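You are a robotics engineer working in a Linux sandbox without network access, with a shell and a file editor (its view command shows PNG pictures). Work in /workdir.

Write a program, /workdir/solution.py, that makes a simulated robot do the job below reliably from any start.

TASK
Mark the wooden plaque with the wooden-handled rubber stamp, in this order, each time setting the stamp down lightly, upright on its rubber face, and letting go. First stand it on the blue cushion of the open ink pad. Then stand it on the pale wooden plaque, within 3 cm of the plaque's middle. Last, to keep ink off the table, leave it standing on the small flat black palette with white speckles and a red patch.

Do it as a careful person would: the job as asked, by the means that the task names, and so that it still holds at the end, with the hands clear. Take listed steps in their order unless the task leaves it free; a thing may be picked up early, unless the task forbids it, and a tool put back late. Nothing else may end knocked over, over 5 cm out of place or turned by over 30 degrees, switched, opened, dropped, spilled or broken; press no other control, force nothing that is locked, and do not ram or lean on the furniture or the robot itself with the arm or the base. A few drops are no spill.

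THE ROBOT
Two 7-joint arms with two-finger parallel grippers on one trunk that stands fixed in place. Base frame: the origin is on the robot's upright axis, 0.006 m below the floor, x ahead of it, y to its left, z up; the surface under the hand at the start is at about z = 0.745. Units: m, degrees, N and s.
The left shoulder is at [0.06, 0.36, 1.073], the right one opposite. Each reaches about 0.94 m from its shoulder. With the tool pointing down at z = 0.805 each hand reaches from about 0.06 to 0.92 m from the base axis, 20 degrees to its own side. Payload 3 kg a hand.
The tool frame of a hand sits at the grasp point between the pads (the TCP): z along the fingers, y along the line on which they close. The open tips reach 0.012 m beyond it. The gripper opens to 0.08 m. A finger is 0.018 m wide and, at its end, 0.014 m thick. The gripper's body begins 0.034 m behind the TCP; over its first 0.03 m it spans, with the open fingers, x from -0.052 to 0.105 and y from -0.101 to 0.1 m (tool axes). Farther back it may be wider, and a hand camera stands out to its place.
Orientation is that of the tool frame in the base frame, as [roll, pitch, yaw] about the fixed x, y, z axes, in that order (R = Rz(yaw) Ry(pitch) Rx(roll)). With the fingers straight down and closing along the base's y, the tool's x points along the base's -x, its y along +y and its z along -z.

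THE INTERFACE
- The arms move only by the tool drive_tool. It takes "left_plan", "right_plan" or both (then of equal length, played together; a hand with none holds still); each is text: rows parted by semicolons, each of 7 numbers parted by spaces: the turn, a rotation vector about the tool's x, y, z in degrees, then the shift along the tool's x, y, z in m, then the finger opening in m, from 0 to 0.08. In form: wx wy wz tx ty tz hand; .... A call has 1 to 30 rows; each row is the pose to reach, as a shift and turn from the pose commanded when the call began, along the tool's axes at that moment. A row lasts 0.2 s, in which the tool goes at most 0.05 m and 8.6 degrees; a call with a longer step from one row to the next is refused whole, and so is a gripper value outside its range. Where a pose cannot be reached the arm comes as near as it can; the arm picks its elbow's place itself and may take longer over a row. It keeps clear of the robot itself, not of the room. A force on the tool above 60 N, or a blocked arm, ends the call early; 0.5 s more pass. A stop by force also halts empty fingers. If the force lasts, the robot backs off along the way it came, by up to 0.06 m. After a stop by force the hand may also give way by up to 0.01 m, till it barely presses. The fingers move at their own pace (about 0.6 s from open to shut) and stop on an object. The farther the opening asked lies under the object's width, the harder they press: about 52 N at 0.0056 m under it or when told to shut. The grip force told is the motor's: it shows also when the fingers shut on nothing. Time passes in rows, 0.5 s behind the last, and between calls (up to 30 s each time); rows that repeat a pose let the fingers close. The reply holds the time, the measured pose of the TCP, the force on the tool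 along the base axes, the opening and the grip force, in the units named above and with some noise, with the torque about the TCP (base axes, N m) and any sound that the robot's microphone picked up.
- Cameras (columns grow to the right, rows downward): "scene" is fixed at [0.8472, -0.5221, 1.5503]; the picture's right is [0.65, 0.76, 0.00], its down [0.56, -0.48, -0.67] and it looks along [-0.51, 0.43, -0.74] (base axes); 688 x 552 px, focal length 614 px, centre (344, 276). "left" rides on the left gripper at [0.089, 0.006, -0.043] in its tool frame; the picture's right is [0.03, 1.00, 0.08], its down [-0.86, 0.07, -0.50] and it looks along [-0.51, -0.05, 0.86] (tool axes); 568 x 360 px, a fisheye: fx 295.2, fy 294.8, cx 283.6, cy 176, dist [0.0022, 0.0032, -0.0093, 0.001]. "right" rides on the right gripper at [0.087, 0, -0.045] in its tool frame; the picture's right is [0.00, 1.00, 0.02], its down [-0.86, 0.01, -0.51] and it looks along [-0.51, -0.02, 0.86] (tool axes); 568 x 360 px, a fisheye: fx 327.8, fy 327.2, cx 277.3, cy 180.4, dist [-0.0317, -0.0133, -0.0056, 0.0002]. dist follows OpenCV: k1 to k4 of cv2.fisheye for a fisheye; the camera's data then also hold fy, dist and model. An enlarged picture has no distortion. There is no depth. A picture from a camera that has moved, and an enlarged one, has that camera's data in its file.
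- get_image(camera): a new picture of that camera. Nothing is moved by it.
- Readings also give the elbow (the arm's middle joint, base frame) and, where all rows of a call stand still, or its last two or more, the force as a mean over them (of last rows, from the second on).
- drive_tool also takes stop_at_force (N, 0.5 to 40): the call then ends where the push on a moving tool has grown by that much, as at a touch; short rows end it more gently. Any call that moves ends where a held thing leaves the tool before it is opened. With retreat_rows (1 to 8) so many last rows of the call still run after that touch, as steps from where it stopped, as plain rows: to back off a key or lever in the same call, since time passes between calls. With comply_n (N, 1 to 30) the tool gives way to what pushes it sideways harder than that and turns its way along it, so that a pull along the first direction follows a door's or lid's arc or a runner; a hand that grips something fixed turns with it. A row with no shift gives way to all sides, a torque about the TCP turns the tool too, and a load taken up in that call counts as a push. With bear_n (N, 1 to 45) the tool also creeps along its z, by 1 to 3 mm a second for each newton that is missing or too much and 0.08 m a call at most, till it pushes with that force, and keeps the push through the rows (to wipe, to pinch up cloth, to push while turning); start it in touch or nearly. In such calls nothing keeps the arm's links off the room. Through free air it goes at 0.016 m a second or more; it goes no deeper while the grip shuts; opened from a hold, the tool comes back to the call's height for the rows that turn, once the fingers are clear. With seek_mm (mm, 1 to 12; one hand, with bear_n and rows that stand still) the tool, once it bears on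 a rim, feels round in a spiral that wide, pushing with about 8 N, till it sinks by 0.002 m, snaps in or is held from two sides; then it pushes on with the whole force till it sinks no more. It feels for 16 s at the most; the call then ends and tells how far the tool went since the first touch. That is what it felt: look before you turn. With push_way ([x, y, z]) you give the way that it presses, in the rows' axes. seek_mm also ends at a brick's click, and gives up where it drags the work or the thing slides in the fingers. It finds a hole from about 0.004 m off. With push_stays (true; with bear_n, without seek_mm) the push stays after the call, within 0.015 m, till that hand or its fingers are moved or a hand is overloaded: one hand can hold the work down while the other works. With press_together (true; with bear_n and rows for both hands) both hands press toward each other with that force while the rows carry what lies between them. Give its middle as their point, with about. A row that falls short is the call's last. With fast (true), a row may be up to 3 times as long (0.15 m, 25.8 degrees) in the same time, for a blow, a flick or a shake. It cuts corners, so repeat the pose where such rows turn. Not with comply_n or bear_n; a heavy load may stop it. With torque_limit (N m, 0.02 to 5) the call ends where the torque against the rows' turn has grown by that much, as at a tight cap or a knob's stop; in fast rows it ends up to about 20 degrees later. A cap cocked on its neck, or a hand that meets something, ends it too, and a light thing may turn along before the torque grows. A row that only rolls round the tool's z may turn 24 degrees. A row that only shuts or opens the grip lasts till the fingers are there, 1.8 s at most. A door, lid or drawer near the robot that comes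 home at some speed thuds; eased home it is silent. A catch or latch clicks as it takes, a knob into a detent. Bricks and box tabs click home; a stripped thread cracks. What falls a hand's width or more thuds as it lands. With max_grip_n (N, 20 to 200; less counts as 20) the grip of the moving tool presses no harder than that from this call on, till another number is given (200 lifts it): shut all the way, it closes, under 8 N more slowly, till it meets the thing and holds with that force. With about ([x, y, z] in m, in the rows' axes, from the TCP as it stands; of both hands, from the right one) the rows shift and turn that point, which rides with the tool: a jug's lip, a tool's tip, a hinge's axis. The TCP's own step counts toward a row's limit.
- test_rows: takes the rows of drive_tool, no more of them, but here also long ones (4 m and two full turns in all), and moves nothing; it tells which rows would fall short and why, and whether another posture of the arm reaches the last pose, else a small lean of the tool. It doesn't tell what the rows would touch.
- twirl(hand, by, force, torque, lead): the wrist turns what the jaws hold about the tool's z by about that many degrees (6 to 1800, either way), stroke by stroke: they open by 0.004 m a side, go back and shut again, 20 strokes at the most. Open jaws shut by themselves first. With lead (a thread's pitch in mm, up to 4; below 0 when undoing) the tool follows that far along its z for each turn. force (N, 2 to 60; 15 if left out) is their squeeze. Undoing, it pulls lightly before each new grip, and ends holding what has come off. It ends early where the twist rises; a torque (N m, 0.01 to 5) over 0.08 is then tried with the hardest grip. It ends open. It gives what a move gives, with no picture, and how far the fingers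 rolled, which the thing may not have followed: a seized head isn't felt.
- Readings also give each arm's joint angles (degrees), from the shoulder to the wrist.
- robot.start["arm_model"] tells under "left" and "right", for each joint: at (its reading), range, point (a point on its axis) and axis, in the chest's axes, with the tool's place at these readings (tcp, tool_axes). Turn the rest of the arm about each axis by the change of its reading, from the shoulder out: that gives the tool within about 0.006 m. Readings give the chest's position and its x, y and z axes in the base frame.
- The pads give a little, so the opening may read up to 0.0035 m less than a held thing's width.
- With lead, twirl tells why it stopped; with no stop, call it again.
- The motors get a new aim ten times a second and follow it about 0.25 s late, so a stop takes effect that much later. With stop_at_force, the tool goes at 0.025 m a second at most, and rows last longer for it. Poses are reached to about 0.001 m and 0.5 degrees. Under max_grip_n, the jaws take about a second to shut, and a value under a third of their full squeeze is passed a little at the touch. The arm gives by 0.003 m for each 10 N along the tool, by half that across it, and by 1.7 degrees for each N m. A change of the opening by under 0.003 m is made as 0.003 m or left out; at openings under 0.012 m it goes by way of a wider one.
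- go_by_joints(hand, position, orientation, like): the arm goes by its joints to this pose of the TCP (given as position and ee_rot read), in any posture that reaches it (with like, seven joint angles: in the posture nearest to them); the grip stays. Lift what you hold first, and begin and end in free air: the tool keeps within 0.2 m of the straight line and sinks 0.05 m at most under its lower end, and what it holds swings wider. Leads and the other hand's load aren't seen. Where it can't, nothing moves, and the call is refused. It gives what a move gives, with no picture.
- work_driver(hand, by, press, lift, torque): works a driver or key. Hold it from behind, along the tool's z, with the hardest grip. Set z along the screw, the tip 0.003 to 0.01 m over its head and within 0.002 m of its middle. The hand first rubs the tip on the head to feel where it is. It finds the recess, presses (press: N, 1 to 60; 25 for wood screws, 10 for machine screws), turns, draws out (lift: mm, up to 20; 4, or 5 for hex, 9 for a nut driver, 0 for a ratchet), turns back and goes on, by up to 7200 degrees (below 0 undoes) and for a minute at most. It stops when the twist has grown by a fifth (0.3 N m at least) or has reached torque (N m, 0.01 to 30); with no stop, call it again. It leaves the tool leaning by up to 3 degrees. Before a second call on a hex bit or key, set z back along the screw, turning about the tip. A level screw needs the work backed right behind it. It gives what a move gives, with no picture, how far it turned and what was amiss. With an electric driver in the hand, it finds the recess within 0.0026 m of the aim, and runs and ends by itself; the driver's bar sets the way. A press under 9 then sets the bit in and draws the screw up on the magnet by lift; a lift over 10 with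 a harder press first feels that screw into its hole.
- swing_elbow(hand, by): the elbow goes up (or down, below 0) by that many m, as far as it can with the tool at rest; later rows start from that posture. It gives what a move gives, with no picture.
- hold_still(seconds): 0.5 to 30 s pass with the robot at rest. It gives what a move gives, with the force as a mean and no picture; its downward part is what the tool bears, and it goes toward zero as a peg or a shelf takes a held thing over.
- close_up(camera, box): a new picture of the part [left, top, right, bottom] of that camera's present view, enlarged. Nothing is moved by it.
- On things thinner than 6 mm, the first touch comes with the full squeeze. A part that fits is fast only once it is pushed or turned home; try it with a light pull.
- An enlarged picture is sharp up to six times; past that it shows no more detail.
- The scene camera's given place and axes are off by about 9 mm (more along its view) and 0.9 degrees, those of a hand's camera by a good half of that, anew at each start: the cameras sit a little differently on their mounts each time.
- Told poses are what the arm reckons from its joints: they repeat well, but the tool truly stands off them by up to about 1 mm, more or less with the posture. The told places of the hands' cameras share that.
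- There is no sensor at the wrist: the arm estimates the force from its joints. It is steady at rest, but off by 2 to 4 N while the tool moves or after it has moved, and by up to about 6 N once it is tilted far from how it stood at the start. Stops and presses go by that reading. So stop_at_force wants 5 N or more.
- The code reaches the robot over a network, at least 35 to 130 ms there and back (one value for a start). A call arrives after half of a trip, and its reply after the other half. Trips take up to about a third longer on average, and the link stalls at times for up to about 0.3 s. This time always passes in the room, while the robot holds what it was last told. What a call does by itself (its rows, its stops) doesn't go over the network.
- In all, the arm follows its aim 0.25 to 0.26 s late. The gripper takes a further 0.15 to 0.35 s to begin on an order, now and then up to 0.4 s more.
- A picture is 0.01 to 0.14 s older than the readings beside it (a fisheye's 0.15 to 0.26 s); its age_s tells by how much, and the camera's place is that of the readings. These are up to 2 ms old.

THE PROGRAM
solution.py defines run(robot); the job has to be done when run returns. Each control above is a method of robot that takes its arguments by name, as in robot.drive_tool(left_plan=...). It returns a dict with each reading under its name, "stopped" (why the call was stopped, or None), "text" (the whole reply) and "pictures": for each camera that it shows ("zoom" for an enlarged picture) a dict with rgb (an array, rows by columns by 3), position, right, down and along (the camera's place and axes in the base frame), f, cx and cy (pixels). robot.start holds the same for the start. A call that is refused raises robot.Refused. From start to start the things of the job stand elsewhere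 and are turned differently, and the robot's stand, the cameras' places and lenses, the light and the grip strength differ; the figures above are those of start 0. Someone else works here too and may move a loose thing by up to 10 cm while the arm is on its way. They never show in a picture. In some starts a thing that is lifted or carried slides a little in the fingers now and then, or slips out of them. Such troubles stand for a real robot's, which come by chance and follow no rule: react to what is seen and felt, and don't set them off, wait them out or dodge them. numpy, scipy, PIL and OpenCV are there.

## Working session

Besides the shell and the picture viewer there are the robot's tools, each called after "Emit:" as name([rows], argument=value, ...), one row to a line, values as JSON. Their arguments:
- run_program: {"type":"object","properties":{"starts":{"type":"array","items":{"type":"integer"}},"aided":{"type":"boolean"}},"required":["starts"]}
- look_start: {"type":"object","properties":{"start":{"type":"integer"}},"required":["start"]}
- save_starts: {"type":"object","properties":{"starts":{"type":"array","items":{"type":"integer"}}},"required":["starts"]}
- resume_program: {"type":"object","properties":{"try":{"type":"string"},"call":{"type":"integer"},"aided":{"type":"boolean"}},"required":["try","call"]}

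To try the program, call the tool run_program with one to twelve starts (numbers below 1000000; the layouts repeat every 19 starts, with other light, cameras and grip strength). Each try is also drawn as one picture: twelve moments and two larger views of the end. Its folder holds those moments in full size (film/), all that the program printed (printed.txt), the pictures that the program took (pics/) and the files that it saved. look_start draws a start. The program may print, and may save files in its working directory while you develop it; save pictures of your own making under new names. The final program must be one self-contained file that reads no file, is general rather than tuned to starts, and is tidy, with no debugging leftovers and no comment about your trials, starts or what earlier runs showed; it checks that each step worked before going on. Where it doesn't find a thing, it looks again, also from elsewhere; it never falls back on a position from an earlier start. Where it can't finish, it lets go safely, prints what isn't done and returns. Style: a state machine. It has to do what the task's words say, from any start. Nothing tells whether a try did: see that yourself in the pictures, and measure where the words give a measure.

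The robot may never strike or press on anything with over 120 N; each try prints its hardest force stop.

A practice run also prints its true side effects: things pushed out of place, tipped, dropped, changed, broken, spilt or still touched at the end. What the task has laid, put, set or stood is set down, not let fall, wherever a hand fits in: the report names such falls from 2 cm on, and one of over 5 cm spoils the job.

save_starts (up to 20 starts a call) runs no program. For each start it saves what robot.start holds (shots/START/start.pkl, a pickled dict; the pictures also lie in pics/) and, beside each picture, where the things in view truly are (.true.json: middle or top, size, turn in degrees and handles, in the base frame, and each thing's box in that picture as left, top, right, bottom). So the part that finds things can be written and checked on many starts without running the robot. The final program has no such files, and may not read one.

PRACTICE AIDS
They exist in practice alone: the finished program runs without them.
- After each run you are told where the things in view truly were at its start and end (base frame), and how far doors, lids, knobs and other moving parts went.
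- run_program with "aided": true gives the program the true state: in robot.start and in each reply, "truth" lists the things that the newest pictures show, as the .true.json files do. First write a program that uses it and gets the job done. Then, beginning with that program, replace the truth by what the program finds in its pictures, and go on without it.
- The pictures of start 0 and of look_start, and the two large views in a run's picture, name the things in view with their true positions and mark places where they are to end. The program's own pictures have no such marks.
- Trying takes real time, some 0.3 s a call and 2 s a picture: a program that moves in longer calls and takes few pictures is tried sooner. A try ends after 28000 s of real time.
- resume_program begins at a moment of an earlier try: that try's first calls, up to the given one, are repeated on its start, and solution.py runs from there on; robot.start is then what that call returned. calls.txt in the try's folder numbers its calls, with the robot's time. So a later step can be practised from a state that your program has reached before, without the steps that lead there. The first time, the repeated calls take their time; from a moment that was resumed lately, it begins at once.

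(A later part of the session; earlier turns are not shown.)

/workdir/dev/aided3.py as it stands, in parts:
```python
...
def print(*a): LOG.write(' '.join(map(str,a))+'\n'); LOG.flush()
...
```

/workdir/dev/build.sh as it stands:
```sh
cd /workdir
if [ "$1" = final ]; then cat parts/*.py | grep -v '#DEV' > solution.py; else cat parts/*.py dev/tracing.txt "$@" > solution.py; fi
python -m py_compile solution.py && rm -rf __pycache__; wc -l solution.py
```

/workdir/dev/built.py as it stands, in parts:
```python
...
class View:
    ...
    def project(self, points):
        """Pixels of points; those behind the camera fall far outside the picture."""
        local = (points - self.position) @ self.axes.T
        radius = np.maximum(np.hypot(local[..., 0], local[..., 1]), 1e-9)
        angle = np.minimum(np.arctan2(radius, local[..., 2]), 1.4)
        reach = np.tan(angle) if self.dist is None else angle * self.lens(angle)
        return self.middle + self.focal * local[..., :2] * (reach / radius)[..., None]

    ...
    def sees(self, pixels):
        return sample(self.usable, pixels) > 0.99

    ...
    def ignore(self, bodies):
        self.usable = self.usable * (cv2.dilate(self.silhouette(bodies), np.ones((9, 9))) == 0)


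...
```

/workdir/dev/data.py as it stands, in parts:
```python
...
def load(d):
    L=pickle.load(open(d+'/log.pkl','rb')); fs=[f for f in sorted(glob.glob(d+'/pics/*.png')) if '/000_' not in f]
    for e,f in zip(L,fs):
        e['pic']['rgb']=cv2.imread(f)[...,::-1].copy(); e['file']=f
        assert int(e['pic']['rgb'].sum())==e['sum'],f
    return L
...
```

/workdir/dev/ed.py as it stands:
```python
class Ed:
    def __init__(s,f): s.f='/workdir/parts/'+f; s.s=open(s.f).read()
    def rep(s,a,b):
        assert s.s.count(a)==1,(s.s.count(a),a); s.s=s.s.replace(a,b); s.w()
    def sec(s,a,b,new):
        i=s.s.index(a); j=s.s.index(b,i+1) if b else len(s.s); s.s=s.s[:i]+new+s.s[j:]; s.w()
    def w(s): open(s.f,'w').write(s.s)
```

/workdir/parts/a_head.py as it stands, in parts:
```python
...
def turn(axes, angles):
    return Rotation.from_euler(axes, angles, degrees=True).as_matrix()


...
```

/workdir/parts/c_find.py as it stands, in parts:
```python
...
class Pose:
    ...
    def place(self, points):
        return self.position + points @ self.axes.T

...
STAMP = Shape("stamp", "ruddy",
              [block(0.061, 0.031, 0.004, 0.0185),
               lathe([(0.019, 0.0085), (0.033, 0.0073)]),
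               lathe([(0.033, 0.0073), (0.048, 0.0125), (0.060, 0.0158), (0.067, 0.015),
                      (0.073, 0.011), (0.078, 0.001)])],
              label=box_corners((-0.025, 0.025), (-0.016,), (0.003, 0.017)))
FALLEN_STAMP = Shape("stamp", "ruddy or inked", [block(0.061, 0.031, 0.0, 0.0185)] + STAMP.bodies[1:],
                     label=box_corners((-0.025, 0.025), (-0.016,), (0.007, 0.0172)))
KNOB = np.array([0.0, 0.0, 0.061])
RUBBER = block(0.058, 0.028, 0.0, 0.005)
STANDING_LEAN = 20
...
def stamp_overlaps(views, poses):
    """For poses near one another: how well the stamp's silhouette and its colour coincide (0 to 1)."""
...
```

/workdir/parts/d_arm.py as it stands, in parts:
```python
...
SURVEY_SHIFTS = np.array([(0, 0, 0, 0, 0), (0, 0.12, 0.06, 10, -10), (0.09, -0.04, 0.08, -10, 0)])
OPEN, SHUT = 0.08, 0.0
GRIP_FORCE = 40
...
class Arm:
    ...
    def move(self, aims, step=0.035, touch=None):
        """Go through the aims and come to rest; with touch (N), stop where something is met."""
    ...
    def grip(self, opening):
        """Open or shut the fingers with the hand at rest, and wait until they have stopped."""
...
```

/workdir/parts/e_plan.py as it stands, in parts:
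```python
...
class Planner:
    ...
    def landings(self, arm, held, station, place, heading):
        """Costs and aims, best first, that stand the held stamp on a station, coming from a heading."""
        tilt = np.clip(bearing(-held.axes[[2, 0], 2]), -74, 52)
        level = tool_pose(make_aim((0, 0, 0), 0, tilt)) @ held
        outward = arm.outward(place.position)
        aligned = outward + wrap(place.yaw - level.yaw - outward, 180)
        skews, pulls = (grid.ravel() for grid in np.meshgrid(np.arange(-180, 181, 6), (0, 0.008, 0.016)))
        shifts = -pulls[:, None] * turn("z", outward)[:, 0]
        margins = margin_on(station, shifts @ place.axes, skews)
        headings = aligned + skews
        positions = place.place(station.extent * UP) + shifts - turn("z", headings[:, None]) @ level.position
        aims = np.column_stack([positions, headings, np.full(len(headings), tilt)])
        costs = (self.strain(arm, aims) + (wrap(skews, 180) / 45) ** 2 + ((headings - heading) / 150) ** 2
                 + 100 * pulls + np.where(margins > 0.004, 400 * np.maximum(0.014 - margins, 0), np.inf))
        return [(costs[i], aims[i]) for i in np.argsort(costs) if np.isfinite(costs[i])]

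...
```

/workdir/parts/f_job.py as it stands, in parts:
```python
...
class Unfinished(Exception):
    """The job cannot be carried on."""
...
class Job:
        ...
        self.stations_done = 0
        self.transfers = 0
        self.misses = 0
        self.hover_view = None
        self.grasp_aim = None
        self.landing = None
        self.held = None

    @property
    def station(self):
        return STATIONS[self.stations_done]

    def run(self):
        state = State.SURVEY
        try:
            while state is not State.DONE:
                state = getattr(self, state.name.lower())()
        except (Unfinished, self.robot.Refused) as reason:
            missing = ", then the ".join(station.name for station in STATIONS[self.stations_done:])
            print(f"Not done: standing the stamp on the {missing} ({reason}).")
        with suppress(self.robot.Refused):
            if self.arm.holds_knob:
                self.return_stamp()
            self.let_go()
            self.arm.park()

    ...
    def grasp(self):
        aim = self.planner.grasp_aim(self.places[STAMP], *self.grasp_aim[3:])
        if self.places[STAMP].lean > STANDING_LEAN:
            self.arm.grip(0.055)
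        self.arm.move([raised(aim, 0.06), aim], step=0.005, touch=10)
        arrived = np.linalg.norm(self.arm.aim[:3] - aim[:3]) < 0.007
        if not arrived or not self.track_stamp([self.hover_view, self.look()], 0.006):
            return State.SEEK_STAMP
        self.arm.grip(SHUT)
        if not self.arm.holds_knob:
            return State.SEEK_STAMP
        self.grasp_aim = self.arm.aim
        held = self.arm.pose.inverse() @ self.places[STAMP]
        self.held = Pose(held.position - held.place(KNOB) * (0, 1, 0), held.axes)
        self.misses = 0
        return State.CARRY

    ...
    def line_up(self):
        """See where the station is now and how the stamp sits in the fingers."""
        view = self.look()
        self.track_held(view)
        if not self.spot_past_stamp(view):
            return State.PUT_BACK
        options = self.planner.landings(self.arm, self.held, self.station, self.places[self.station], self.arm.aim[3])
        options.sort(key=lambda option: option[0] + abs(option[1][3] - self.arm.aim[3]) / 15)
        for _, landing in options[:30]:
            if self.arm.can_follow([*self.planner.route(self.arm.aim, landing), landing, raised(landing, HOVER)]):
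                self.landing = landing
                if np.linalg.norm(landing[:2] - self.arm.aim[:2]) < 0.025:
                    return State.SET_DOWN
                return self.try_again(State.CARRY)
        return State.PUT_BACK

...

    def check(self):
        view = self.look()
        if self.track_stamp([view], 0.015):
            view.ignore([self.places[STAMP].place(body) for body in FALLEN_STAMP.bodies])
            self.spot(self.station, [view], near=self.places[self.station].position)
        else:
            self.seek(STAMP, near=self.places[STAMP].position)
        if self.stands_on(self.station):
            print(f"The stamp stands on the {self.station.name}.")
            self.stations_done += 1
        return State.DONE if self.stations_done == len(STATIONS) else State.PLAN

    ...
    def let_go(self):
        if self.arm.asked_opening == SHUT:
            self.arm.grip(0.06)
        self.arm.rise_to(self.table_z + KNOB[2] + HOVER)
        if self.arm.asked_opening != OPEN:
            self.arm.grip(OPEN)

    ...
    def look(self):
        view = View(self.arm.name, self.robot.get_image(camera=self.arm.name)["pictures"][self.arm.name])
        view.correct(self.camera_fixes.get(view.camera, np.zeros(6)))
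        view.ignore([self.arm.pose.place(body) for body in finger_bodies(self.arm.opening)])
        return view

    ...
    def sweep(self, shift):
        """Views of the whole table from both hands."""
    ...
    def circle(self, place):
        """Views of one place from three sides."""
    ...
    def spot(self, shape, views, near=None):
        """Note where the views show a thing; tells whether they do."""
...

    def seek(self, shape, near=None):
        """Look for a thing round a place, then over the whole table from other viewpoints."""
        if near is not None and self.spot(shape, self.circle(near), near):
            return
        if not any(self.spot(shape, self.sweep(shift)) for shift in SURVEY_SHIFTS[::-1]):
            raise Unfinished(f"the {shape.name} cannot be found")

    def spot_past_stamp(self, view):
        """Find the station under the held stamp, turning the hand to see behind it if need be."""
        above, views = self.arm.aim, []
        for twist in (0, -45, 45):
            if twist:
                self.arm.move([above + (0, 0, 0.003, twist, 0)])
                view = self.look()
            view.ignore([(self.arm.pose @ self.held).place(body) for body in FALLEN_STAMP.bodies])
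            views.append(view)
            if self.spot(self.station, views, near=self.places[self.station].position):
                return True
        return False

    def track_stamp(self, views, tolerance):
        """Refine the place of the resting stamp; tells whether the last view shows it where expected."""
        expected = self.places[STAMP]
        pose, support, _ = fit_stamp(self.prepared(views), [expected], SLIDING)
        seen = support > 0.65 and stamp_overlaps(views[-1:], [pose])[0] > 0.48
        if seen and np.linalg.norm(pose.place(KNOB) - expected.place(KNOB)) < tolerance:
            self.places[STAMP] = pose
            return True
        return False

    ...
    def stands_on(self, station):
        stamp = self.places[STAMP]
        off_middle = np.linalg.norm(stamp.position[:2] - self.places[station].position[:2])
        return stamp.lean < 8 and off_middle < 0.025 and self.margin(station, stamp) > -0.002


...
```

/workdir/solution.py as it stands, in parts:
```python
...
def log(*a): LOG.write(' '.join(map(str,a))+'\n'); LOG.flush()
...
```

Emit:
resume_program(try="004_start0", call=44, aided=true)

```text
start 0: the program ran to its end; ended at 272 s after 118 calls; force stops 0; side effects: none; picture: runs/012_start0/film.png
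truly, at the start (base frame, m): rubber stamp middle [0.565, 0.014, 0.784], turned -72.0 degrees; ink pad top [0.417, 0.238, 0.759], turned 45.0 degrees; wooden plaque middle [0.43, -0.385, 0.753], turned -81.0 degrees; black paint palette middle [0.661, -0.019, 0.75], turned -148.0 degrees; embosser lever middle [0.786, 0.277, 0.888], turned to -65.0 degrees (shut -65.0, open 0.0); foiled card token middle [0.655, 0.162, 0.747], turned -104.0 degrees; paint pot middle [0.635, -0.161, 0.765], turned -110.0 degrees; foiled card token middle [0.763, 0.137, 0.747], turned -134.0 degrees; paint brush middle [0.666, -0.278, 0.751], turned -16.0 degrees; water jar middle [0.754, -0.192, 0.788], turned -115.0 degrees; ink pad middle [0.391, 0.264, 0.754], turned 45.0 degrees; yellow bowl middle [0.661, -0.398, 0.765], turned -151.0 degrees; varnish pot middle [0.923, 0.143, 0.768], turned -116.0 degrees; bottle cap middle [0.74, -0.473, 0.919], turned -127.0 degrees; bead jar middle [0.779, -0.363, 0.793], turned -92.0 degrees; water bottle middle [0.74, -0.473, 0.834], turned -127.0 degrees
truly, at the end (base frame, m): rubber stamp middle [0.655, -0.027, 0.794], turned -52.0 degrees; ink pad top [0.418, 0.239, 0.76], turned 45.0 degrees; wooden plaque middle [0.43, -0.385, 0.753], turned -81.0 degrees; black paint palette middle [0.656, -0.025, 0.75], turned -149.0 degrees; ink pad middle [0.392, 0.264, 0.754], turned 45.0 degrees
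truly, parts that move: embosser lever turns from -65 (shut) to 0 (open) degrees: -65 at the start, -65 to -65 on the way, -65 at the end; desk fan vanes turns from 0 (shut) to 180 (open) degrees: 0 at the start, 0 to 0 on the way, 0 at the end; desk fan speed dial turns from 0 (shut) to 120 (open) degrees: 0 at the start, 0 to 0 on the way, 0 at the end; kitchen scale tare button slides from 0 (shut) to 2 (open) mm: -0 at the start, -0 to -0 on the way, -0 at the end; glue gun trigger slides from 0 (shut) to 12 (open) mm: -0 at the start, -0 to -0 on the way, -0 at the end
The stamp stands on the ink pad.
The stamp stands on the plaque.
The stamp stands on the palette.
```

```bash
cd /workdir && cat > dev/show.sh <<'E'
# usage: show.sh run [n CHECK states]
awk -v n=${2:-1} '/SPOT stamp/{p=1} p{print} /STATE CHECK/{c++; if(c>=n) exit}' /workdir/runs/$1/log.txt | grep -v -E "swing|byjoints" | sed -E 's/ +/ /g; s/ F \[[^]]*\]//; s/\{[^}]*\}//; s/(ARRIVED.*) err \[[^]]*\]/\1/; s/(ARRIVED.*) q \[[^]]*\]/\1/' | cut -c1-${3:-200}; tail -1 /workdir/runs/$1/log.txt
E
sh dev/show.sh 012_start0
```

```text
 SPOT stamp True 10 [ 0.599 -0.044 0.781] yaw 127 lean 108 0.70/0.77 0.59/0.58 0.57/0.50
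STATE SURVEY -> PLAN right t 106.5 z 0.7458
STATE PLAN -> APPROACH right t 106.5 grasp [ 0.634 -0.09 0.764 -52.767 -40. ] land [ 0.428 0.248 0.818 45.349 52. ]
 move right ARRIVED [ 0.634 -0.09 0.874 -52.767 -40. ] op 0.08  ['right hand out of reach, approached as far as the arm can: row 1']
 pic 10 [0.622, -0.075, 0.768] 128.0 108
 TRACK True [ 0.599 -0.046 0.781] yaw 128 lean 108 0.59/0.94
STATE APPROACH -> GRASP right t 125.7
 move right TOUCHED [ 0.635 -0.091 0.764 -52.767 -40. ] err [0.5 0.4 5.5 0.8 0.1] op 0.055  q [8.5, 50.0, 9.4, 91.6, 34.5, 60.2, 44.6] 
 pic 11 [0.622, -0.075, 0.768] 128.0 108
 TRACK True [ 0.599 -0.046 0.781] yaw 127 lean 108 0.70/0.85
STATE GRASP -> CARRY right t 135.2 op 0.0299
 move right ARRIVED [ 0.428 0.248 0.852 45.349 52. ] op 0.0299  
STATE CARRY -> LINE_UP right t 142.2
 pic 12 [0.431, 0.25, 0.831] 44.0 13
 HELD [0.423 0.239 0.79 ] yaw -132 lean 15 0.70/0.77 used [0.42 0.241 0.794] yaw 48 lean 16
 SPOT ink pad True 1 [0.421 0.241 0.746] yaw 46 lean 0 0.27/1.00
STATE LINE_UP -> SET_DOWN right t 142.2 land [ 0.429 0.248 0.818 42.565 52. ]
 move right ARRIVED [ 0.429 0.248 0.852 42.565 52. ] op 0.0299  
 move right ARRIVED [ 0.429 0.248 0.825 42.565 52. ] op 0.0299  
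 move right TOUCHED [ 0.429 0.248 0.81 42.5 51.9 ] err [ 0.1 0. 15.1 -0.1 0.1] op 0.0299  q [104.9, 68.2, -58.9, 109.5, -29.9, -29.5, 84.2] 
 move right ARRIVED [ 0.429 0.248 0.917 42.4 52. ] op 0.0598  
STATE SET_DOWN -> CHECK right t 153.5
 pic 13 [0.437, 0.25, 0.799] 43.0 0
 TRACK False [0.439 0.25 0.76 ] yaw 65 lean 0 0.87/1.00
 move right ARRIVED [ 0.479 -0.573 1.073 -27. 0. ] op 0.0798  
 move right ARRIVED [ 0.327 -0.496 1.113 -27. 0. ] op 0.0798  
 move left ARRIVED [ 0.421 0.242 0.946 -18.109 0. ] op 0.0798  
 pic 14 [0.437, 0.25, 0.799] 43.0 0
 move left ARRIVED [ 0.421 0.242 0.946 -68.109 0. ] op 0.0798  
 pic 15 [0.437, 0.25, 0.799] 43.0 0
 move left ARRIVED [ 0.421 0.242 0.946 31.891 0. ] op 0.0798  
 pic 16 [0.437, 0.25, 0.799] 43.0 0
 SPOT stamp True 3 [0.437 0.25 0.76 ] yaw 43 lean 0 0.82/0.98 0.88/0.90 0.70/0.59
 STANDS ink pad True off 18.4 margin 1.0
STATE CHECK -> PLAN left t 180.2
END done 3 transfers 3 t 271.5 elbows [0.4081, -0.435]
```

```bash
cd /workdir && ls runs/012_start0/pics | grep png | tail -18 | tr '\n' ' '; cat dev/mont.py; cat dev/data.py
```

```text
085_right.png 087_right.png 094_right.png 103_right.png 107_right.png 113_right.png 122_right.png 132_left.png 134_left.png 138_left.png 150_right.png 153_right.png 158_right.png 168_right.png 172_right.png 174_right.png 180_right.png 189_right.png import sys,cv2,numpy as np,os
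def mont(ims,out,cols=3,w=450,labels=None):
    h=max(int(im.shape[0]*w/im.shape[1]) for im in ims)
    T=[]
    for i,im in enumerate(ims):
        t=np.zeros((h,w,3),np.uint8); r=cv2.resize(im,(w,int(im.shape[0]*w/im.shape[1])),interpolation=cv2.INTER_AREA if w<im.shape[1] else cv2.INTER_LINEAR); t[:r.shape[0]]=r
        if labels: cv2.putText(t,labels[i],(3,13),0,.45,(0,255,255),1)
        T.append(t)
    while len(T)%cols: T.append(np.zeros((h,w,3),np.uint8))
    cv2.imwrite(out,np.vstack([np.hstack(T[i:i+cols]) for i in range(0,len(T),cols)]))
if __name__=='__main__':
    fs=sys.argv[3:]
    mont([cv2.imread(f) for f in fs],'/workdir/dev/v.png',int(sys.argv[1]),int(sys.argv[2]),[os.path.basename(f)[:-4] for f in fs])
import sys,glob,pickle,cv2,numpy as np,types,os
np.set_printoptions(suppress=True,linewidth=200)
src=''.join(open(f).read() for f in sorted(glob.glob('/workdir/parts/*.py')))
open('/workdir/dev/built.py','w').write(src)
sys.path.insert(0,'/workdir/dev'); import built as S
from built import *
from mont import mont
RUNS=sorted(glob.glob('/workdir/runs/00[347]_*'))
def load(d):
    L=pickle.load(open(d+'/log.pkl','rb')); fs=[f for f in sorted(glob.glob(d+'/pics/*.png')) if '/000_' not in f]
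    for e,f in zip(L,fs):
        e['pic']['rgb']=cv2.imread(f)[...,::-1].copy(); e['file']=f
        assert int(e['pic']['rgb'].sum())==e['sum'],f
    return L
def toolpose(e):
    h=e['cam']; return np.array(e['read'][h+'_position']),turn('xyz',e['read'][h+'_ee_rot'])
def view(e,cal=None):
    v=View(e['cam'],e['pic'])
    if e['cam']!='scene':
        if cal: v.correct(cal[0][e['cam']])
        p,R=toolpose(e); v.ignore([p+b@R.T for b in finger_bodies(e['read'][e['cam']+'_opening'])])
    return v
def getcal(d,L):
    f='/workdir/dev/cal_'+os.path.basename(d)+'.pkl'
    if not os.path.exists(f): pickle.dump(calibrate([view(e) for e in L if e['tag']=='calib' and e['cam']!='scene']),open(f,'wb'))
    return pickle.load(open(f,'rb'))
def setup(d):
    L=load(d); cal=getcal(d,L); z=cal[1]
    for e in L: e['v']=view(e,cal)
    t=L[-1]['T']['ink pad_top']; pad=Pose(np.array([*t['top'][:2],z]),turn('z',t['yaw']))
    for c in('left','right','scene'):
        tc=table_colour([e['v'] for e in L if e['cam']==c and e['tag'] in('calib','survey')],z)
        for e in L:
            if e['cam']==c: e['v'].colours=colour_maps(e['v'].rgb,tc,e['v'].silhouette([pad.place(PAD.bodies[0]*[1.05,1.1,1])]))
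    return L,z
NM={PAD:'ink pad_top',PLAQUE:'wooden plaque',PALETTE:'black paint palette'}
def slaberr(s,p,T):
    if p is None: return None
    t=T[NM[s]]; return np.round([np.linalg.norm(p.position[:2]-t.get('top',t.get('centre'))[:2])*1e3,wrap(p.yaw-t['yaw']-(90 if s is PALETTE else 0),180)],1)
def stamperr(p,T):
    if p is None: return None
    t=T['rubber stamp']; return np.round([*((p.place(KNOB)-t['handles'][0])*1e3),np.linalg.norm(p.place(np.array([0,0,.039]))-t['centre'])*1e3,wrap(p.yaw-t['yaw'],180),p.lean-t['tilt']],1)
def draw(v,items,colour=None):
    im=v.picture['rgb'][...,::-1].copy()
    if colour: im=(np.dstack([v.colours[colour]]*3)*255).astype(np.uint8)
    im[v.usable<.5]//=2
    for bodies,p in items:
        if p is None: continue
        for u in v.project(p.place(outline(v,bodies,p)[0])): cv2.circle(im,(int(u[0]*16),int(u[1]*16)),14,(0,255,0),-1,cv2.LINE_AA,4)
    return im
```

```bash
cd /workdir && python dev/mont.py 2 560 runs/012_start0/pics/{103,107,113,122}_right.png
```

```text
(no output)
```

View /workdir/dev/v.png

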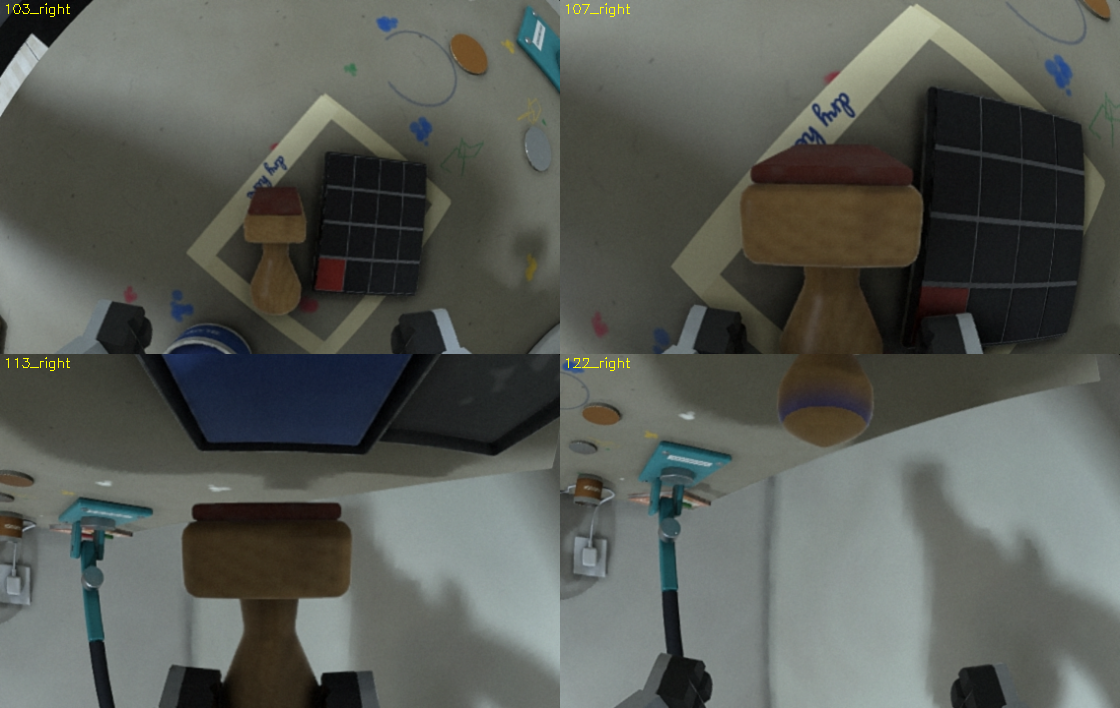

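```bash
cd /workdir && cat > dev/inhand.py <<'E'
import pickle,sys,numpy as np
np.set_printoptions(precision=1,suppress=True,linewidth=200)
L=pickle.load(open(f'/workdir/runs/{sys.argv[1]}/log.pkl','rb'))
for i in map(int,sys.argv[2:]):
    e=L['pics'][i]; t=e['T']['rubber stamp']; p,R=e['tool']; k=(np.array(t['handles'][0])-p)@R; c=(np.array(t['centre'])-p)@R
    print(i,'knob',k*1e3,'centre',c*1e3,'rel angle %.0f'%np.degrees(np.arctan2(-(c-k)[0],(c-k)[2])),'tilt',t['tilt'],t['handles'],t['centre'])
E
python dev/inhand.py 012_start0 11 12 13
```

```text
11 knob [-5.3 -0.1  6.4] centre [15.  -0.5 14.2] rel angle -69 tilt 108 [[0.635, -0.091, 0.761]] [0.622, -0.075, 0.768]
12 knob [-5.1 -1.   6.5] centre [14.1 -1.  16.1] rel angle -63 tilt 13 [[0.434, 0.253, 0.852]] [0.431, 0.25, 0.831]
13 knob [72.1 -4.6 64.9] centre [88.7 -4.6 77.8] rel angle -52 tilt 0 [[0.437, 0.25, 0.82]] [0.437, 0.25, 0.799]
```

```bash
cd /workdir && python - <<'E'
import sys; sys.path.insert(0,'dev')
from ed import Ed
e=Ed('e_plan.py')
e.rep('''        outward = arm.outward(place.position)
        aligned''','''        foot = np.append(level.place(KNOB / 2)[:2], level.place(RUBBER)[:, 2].min())
        outward = arm.outward(place.position)
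        aligned''')
e.rep('turn("z", headings[:, None]) @ level.position','turn("z", headings[:, None]) @ foot')
e=Ed('d_arm.py')
e.rep('OPEN, SHUT = 0.08, 0.0','OPEN, RELEASED, NARROW, SHUT = 0.08, 0.06, 0.042, 0.0')
e=Ed('f_job.py')
e.rep('self.arm.grip(0.06)','self.arm.grip(RELEASED)')
e.rep('''        if self.places[STAMP].lean > STANDING_LEAN:
            self.arm.grip(0.055)
''','''        if self.has_fallen:
            self.arm.grip(NARROW)
''')
e.rep('''aim[:3]) < 0.007
''','''aim[:3]) < (0.015 if self.has_fallen else 0.007)
''')
e.rep('''    def run(self):
        state''','''    @property
    def has_fallen(self):
        """Whether the stamp lay on its side when it was last seen at rest."""
        return self.places[STAMP].lean > STANDING_LEAN

    def run(self):
        state''')
e.rep('''        """See where the station is now and how the stamp sits in the fingers."""
''','''        """See how the stamp sits in the fingers and, unless the hand leans too far, where the station is now."""
''')
e.rep('if not self.spot_past_stamp(view):','if not self.has_fallen and not self.spot_past_stamp(view):')
e.sec('    def check(self):','        if self.stands_on(self.station)','''    def check(self):
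        views = [self.look()]
        if not self.track_stamp(views, 0.015):
            views = self.seek(STAMP, near=self.places[STAMP].position)
        self.spot_station(views, self.places[STAMP])
''')
e.sec('    def seek(self, shape','    def track_stamp','''    def seek(self, shape, near=None):
        """Look for a thing round a place, then over the whole table; returns the views that show it."""
        if near is not None and self.spot(shape, views := self.circle(near), near):
            return views
        for shift in SURVEY_SHIFTS[::-1]:
            if self.spot(shape, views := self.sweep(shift)):
                return views
        raise Unfinished(f"the {shape.name} cannot be found")

    def spot_station(self, views, stamp):
        for view in views:
            view.ignore([stamp.place(body) for body in FALLEN_STAMP.bodies])
        return self.spot(self.station, views, near=self.places[self.station].position)

    def spot_past_stamp(self, view):
        """Find the station under the held stamp, turning the hand to see behind it if need be."""
        above = self.arm.aim
        for twist in (0, -45, 45):
            if twist:
                self.arm.move([above + (0, 0, 0.003, twist, 0)])
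                view = self.look()
            if self.spot_station([view], self.arm.pose @ self.held):
                return True
        return False

''')
e.rep('''        seen = support > 0.65 and stamp_overlaps(views[-1:], [pose])[0] > 0.48
''','''        whole = views[0].sees(views[0].project(expected.place(np.array([KNOB / 4, KNOB])))).all()
        seen = whole and support > 0.65 and stamp_overlaps(views[-1:], [pose])[0] > 0.48
''')
E
sh dev/build.sh
```

```text
1229 solution.py
```

Emit:
resume_program(try="004_start2", call=41, aided=true)

```text
start 2: the program ran to its end; ended at 238 s after 104 calls; force stops 0; side effects: none; picture: runs/013_start2/film.png
truly, at the start (base frame, m): rubber stamp middle [0.373, -0.077, 0.787], turned -96.0 degrees; ink pad top [0.39, 0.29, 0.762], turned -161.0 degrees; wooden plaque middle [0.395, -0.186, 0.756], turned 101.0 degrees; black paint palette middle [0.643, -0.05, 0.752], turned -24.0 degrees; foiled card token middle [0.666, 0.235, 0.75], turned -100.0 degrees; embosser lever middle [0.779, 0.264, 0.89], turned to -65.0 degrees (shut -65.0, open 0.0); ink pad middle [0.402, 0.256, 0.756], turned -161.0 degrees; foiled card token middle [0.765, 0.175, 0.75], turned -130.0 degrees; paint pot middle [0.706, -0.237, 0.768], turned -67.0 degrees; paint brush middle [0.692, -0.302, 0.753], turned -6.0 degrees; yellow bowl middle [0.648, -0.4, 0.767], turned -57.0 degrees; bottle cap middle [0.772, -0.523, 0.921], turned -128.0 degrees; water jar middle [0.804, -0.165, 0.79], turned -90.0 degrees; bead jar middle [0.81, -0.404, 0.795], turned -125.0 degrees; varnish pot middle [0.938, 0.144, 0.77], turned -63.0 degrees; water bottle middle [0.772, -0.523, 0.837], turned -128.0 degrees
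truly, at the end (base frame, m): rubber stamp middle [0.644, -0.053, 0.796], turned 79.0 degrees; ink pad top [0.39, 0.29, 0.762], turned -161.0 degrees; wooden plaque middle [0.395, -0.187, 0.756], turned 101.0 degrees; black paint palette middle [0.643, -0.05, 0.752], turned -24.0 degrees; ink pad middle [0.402, 0.256, 0.756], turned -161.0 degrees
truly, parts that move: embosser lever turns from -65 (shut) to 0 (open) degrees: -65 at the start, -65 to -65 on the way, -65 at the end; desk fan vanes turns from 0 (shut) to 180 (open) degrees: 0 at the start, 0 to 0 on the way, 0 at the end; desk fan speed dial turns from 0 (shut) to 120 (open) degrees: 0 at the start, 0 to 0 on the way, 0 at the end; kitchen scale tare button slides from 0 (shut) to 2 (open) mm: -0 at the start, -0 to -0 on the way, -0 at the end
The stamp stands on the ink pad.
The stamp stands on the plaque.
The stamp stands on the palette.
```

Emit:
resume_program(try="004_start6", call=60, aided=true)

```text
start 6: the program ran to its end; ended at 323 s after 137 calls; force stops 0; side effects: none; picture: runs/014_start6/film.png
truly, at the start (base frame, m): rubber stamp middle [0.452, 0.021, 0.778], turned -89.0 degrees; ink pad top [0.568, 0.37, 0.753], turned -171.0 degrees; wooden plaque middle [0.496, -0.359, 0.747], turned -106.0 degrees; black paint palette middle [0.735, 0.065, 0.744], turned 68.0 degrees; embosser lever middle [0.796, 0.315, 0.882], turned to -65.0 degrees (shut -65.0, open 0.0); ink pad middle [0.574, 0.335, 0.747], turned -171.0 degrees; paint pot middle [0.722, -0.142, 0.759], turned -96.0 degrees; foiled card token middle [0.714, 0.164, 0.741], turned -91.0 degrees; paint brush middle [0.731, -0.223, 0.745], turned -28.0 degrees; water jar middle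 [0.813, -0.129, 0.782], turned -107.0 degrees; foiled card token middle [0.777, 0.197, 0.741], turned -97.0 degrees; bottle cap middle [0.85, -0.413, 0.913], turned -53.0 degrees; yellow bowl middle [0.742, -0.375, 0.759], turned -33.0 degrees; bead jar middle [0.866, -0.285, 0.787], turned -77.0 degrees; varnish pot middle [0.867, 0.213, 0.762], turned -51.0 degrees; water bottle middle [0.85, -0.413, 0.828], turned -53.0 degrees
truly, at the end (base frame, m): rubber stamp middle [0.734, 0.066, 0.788], turned -35.0 degrees; ink pad top [0.569, 0.37, 0.754], turned -171.0 degrees; wooden plaque middle [0.496, -0.36, 0.747], turned -105.0 degrees; black paint palette middle [0.735, 0.065, 0.744], turned 68.0 degrees; ink pad middle [0.574, 0.335, 0.748], turned -171.0 degrees
truly, parts that move: embosser lever turns from -65 (shut) to 0 (open) degrees: -65 at the start, -65 to -65 on the way, -65 at the end; desk fan vanes turns from 0 (shut) to 180 (open) degrees: 0 at the start, 0 to 0 on the way, 0 at the end; desk fan speed dial turns from 0 (shut) to 120 (open) degrees: 0 at the start, 0 to 0 on the way, 0 at the end
The stamp stands on the ink pad.
The stamp stands on the plaque.
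The stamp stands on the palette.
```

Emit:
resume_program(try="007_start31", call=60, aided=true)

```text
start 31: the program ran to its end; ended at 156 s after 36 calls; force stops 0; side effects: stamp tipped; picture: runs/015_start31/film.png
truly, at the start (base frame, m): rubber stamp middle [0.616, -0.093, 0.771], turned -86.0 degrees; ink pad top [0.659, 0.343, 0.746], turned 95.0 degrees; wooden plaque middle [0.551, -0.332, 0.74], turned -83.0 degrees; black paint palette middle [0.773, 0.014, 0.737], turned 80.0 degrees; paint pot middle [0.733, -0.201, 0.752], turned -32.0 degrees; foiled card token middle [0.703, 0.2, 0.734], turned -50.0 degrees; embosser lever middle [0.862, 0.329, 0.875], turned to -65.0 degrees (shut -65.0, open 0.0); ink pad middle [0.623, 0.34, 0.74], turned 95.0 degrees; yellow bowl middle [0.79, -0.348, 0.753], turned -110.0 degrees; index card middle [0.743, -0.496, 0.733], its own corners [[0.7, -0.436, 0.733], [0.711, -0.563, 0.733], [0.787, -0.556, 0.733], [0.776, -0.429, 0.733]], 100% lying open; bottle cap middle [0.888, -0.447, 0.906], turned -48.0 degrees; paint brush middle [0.856, -0.231, 0.738], turned 13.0 degrees; foiled card token middle [0.883, 0.261, 0.734], turned -106.0 degrees; bead jar middle [0.904, -0.288, 0.78], turned -55.0 degrees; water bottle middle [0.888, -0.447, 0.821], turned -48.0 degrees
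truly, at the end (base frame, m): rubber stamp middle [0.532, -0.074, 0.748], turned -168.0 degrees; ink pad top [0.659, 0.343, 0.746], turned 95.0 degrees; wooden plaque middle [0.551, -0.332, 0.74], turned -83.0 degrees; black paint palette middle [0.773, 0.014, 0.737], turned 80.0 degrees
truly, parts that move: embosser lever turns from -65 (shut) to 0 (open) degrees: -65 at the start, -65 to -65 on the way, -65 at the end; desk fan speed dial turns from 0 (shut) to 120 (open) degrees: 0 at the start, 0 to 0 on the way, 0 at the end; kitchen scale tare button slides from 0 (shut) to 2 (open) mm: -0 at the start, -0 to -0 on the way, -0 at the end
Not done: standing the stamp on the ink pad, then the plaque, then the palette (no arm can take the stamp to the ink pad).
```

```bash
cd /workdir && for r in 013_start2 014_start6 015_start31; do sh dev/show.sh $r 1 170 | grep -v "move.*ARRIVED"; done
```

```text
 SPOT stamp True 10 [ 0.378 -0.094 0.748] yaw -108 lean 0 0.86/0.91 0.71/0.59 0.62/0.51
STATE SURVEY -> PLAN right t 108.9 z 0.7476
 test right hand would fall short: row 8, 9, 10 (row 8: the arm would meet the other arm; short by 0.022 m and 3.0 degrees; no clear pos
 test right hand would fall short: row 8, 9, 10 (row 8: the arm would meet the other arm; short by 0.022 m and 3.0 degrees; no clear pos
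 test right hand would fall short: row 7, 8, 9 (row 7: the arm would meet the other arm; short by 0.021 m and 3.0 degrees; no clear post
STATE PLAN -> APPROACH left t 108.9 grasp [ 0.378 -0.094 0.797 -4.952 0. ] land [ 0.39 0.289 0.811 -58.183 -0. ]
 pic 10 [0.377, -0.094, 0.787] -110.0 0
 TRACK True [ 0.377 -0.094 0.748] yaw -110 lean 0 0.83/0.88
STATE APPROACH -> GRASP left t 126.7
 pic 11 [0.377, -0.094, 0.787] -110.0 0
 TRACK True [ 0.377 -0.094 0.748] yaw -110 lean 0 0.72/0.90
STATE GRASP -> CARRY left t 134.4 op 0.028
STATE CARRY -> LINE_UP left t 139.7
 pic 12 [0.389, 0.29, 0.831] -162.0 0
 HELD [0.39 0.288 0.79 ] yaw -162 lean 2 0.88/0.92 used [0.389 0.289 0.792] yaw -162 lean 0
 SPOT ink pad True 1 [0.39 0.288 0.748] yaw 19 lean 0 0.53/0.99
STATE LINE_UP -> SET_DOWN left t 139.7 land [ 0.39 0.288 0.811 -57.025 -0. ]
 move left TOUCHED [ 0.39 0.287 0.803 -57.2 -0.4 ] err [ 0.2 -0.3 7.8 0. 0. ] op 0.028  q [-5.1, 4.2, 15.7, 166.0, -6.9, 10.4, -39.8] 
STATE SET_DOWN -> CHECK left t 153.2
 pic 13 [0.39, 0.289, 0.801] -161.0 0
 TRACK True [0.39 0.287 0.762] yaw -163 lean 0 0.89/0.90
 SPOT ink pad True 1 [0.39 0.288 0.748] yaw 19 lean 0 0.39/1.00
 STANDS ink pad True off 1.2 margin 13.1
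STATE CHECK -> PLAN left t 153.2
END done 3 transfers 3 t 237.8 elbows [0.4109, -0.4139]
 SPOT stamp True 10 [ 0.493 -0.102 0.755] yaw -55 lean 91 0.83/0.93 0.83/0.90 0.56/0.61
STATE SURVEY -> PLAN right t 136.7 z 0.7394
STATE PLAN -> APPROACH left t 136.7 grasp [ 0.444 -0.137 0.757 -144.53 -40. ] land [ 0.568 0.374 0.814 -85.468 50.772]
 pic 10 [0.461, -0.125, 0.755] -55.0 89
 TRACK True [ 0.494 -0.102 0.755] yaw -55 lean 91 0.87/0.97
STATE APPROACH -> GRASP left t 154.4
 pic 11 [0.461, -0.125, 0.755] -55.0 89
 TRACK True [ 0.494 -0.102 0.755] yaw -55 lean 91 0.81/0.93
STATE GRASP -> CARRY left t 163.1 op 0.0298
STATE CARRY -> LINE_UP left t 173.5
 pic 12 [0.568, 0.369, 0.824] 4.0 8
 HELD [0.569 0.369 0.784] yaw 20 lean 3 0.76/0.79 used [0.568 0.371 0.784] yaw 20 lean 0
STATE LINE_UP -> SET_DOWN left t 173.5 land [ 0.568 0.374 0.814 -90.342 50.771]
 move left TOUCHED [ 0.568 0.373 0.806 -90.4 51. ] err [ 0.2 -0.2 9.2 0. -0.1] op 0.0294  q [-31.8, 31.1, 17.2, 123.2, 49.8, 56.5, -145.5] ['stops so far: 1']
STATE SET_DOWN -> CHECK left t 188.9
 pic 13 [0.569, 0.363, 0.793] 0.0 0
 TRACK False [0.569 0.364 0.753] yaw 14 lean 0 0.78/1.00
 pic 14 [0.569, 0.363, 0.793] 0.0 0
 pic 15 [0.569, 0.363, 0.793] 0.0 0
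 pic 16 [0.569, 0.363, 0.793] 0.0 0
 SPOT stamp True 3 [0.568 0.363 0.753] yaw -1 lean 0 0.87/0.97 0.87/0.97 0.77/0.63
 SPOT ink pad True 3 [0.568 0.371 0.739] yaw 9 lean 0 0.48/1.00
 STANDS ink pad True off 7.4 margin 2.9
STATE CHECK -> PLAN left t 201.2
END done 3 transfers 4 t 322.9 elbows [0.519, -0.3981]
 SPOT stamp True 10 [ 0.542 -0.112 0.746] yaw -169 lean 90 0.86/0.91 0.86/0.87 0.62/0.50
STATE SURVEY -> PLAN right t 144.5 z 0.7327
 test left hand would fall short: row 9, 10, 11 (row 9: joint 5 at its end (1 is at the shoulder); short by 0.014 m and 5.0 degrees; ano
 test left hand would fall short: row 9, 10, 11 (row 9: joint 5 at its end (1 is at the shoulder); short by 0.014 m and 5.0 degrees; ano
END done 0 transfers 1 t 144.5 elbows [0.4941, -0.3921]
END done 0 transfers 1 t 144.5 elbows [0.4941, -0.3921]
```

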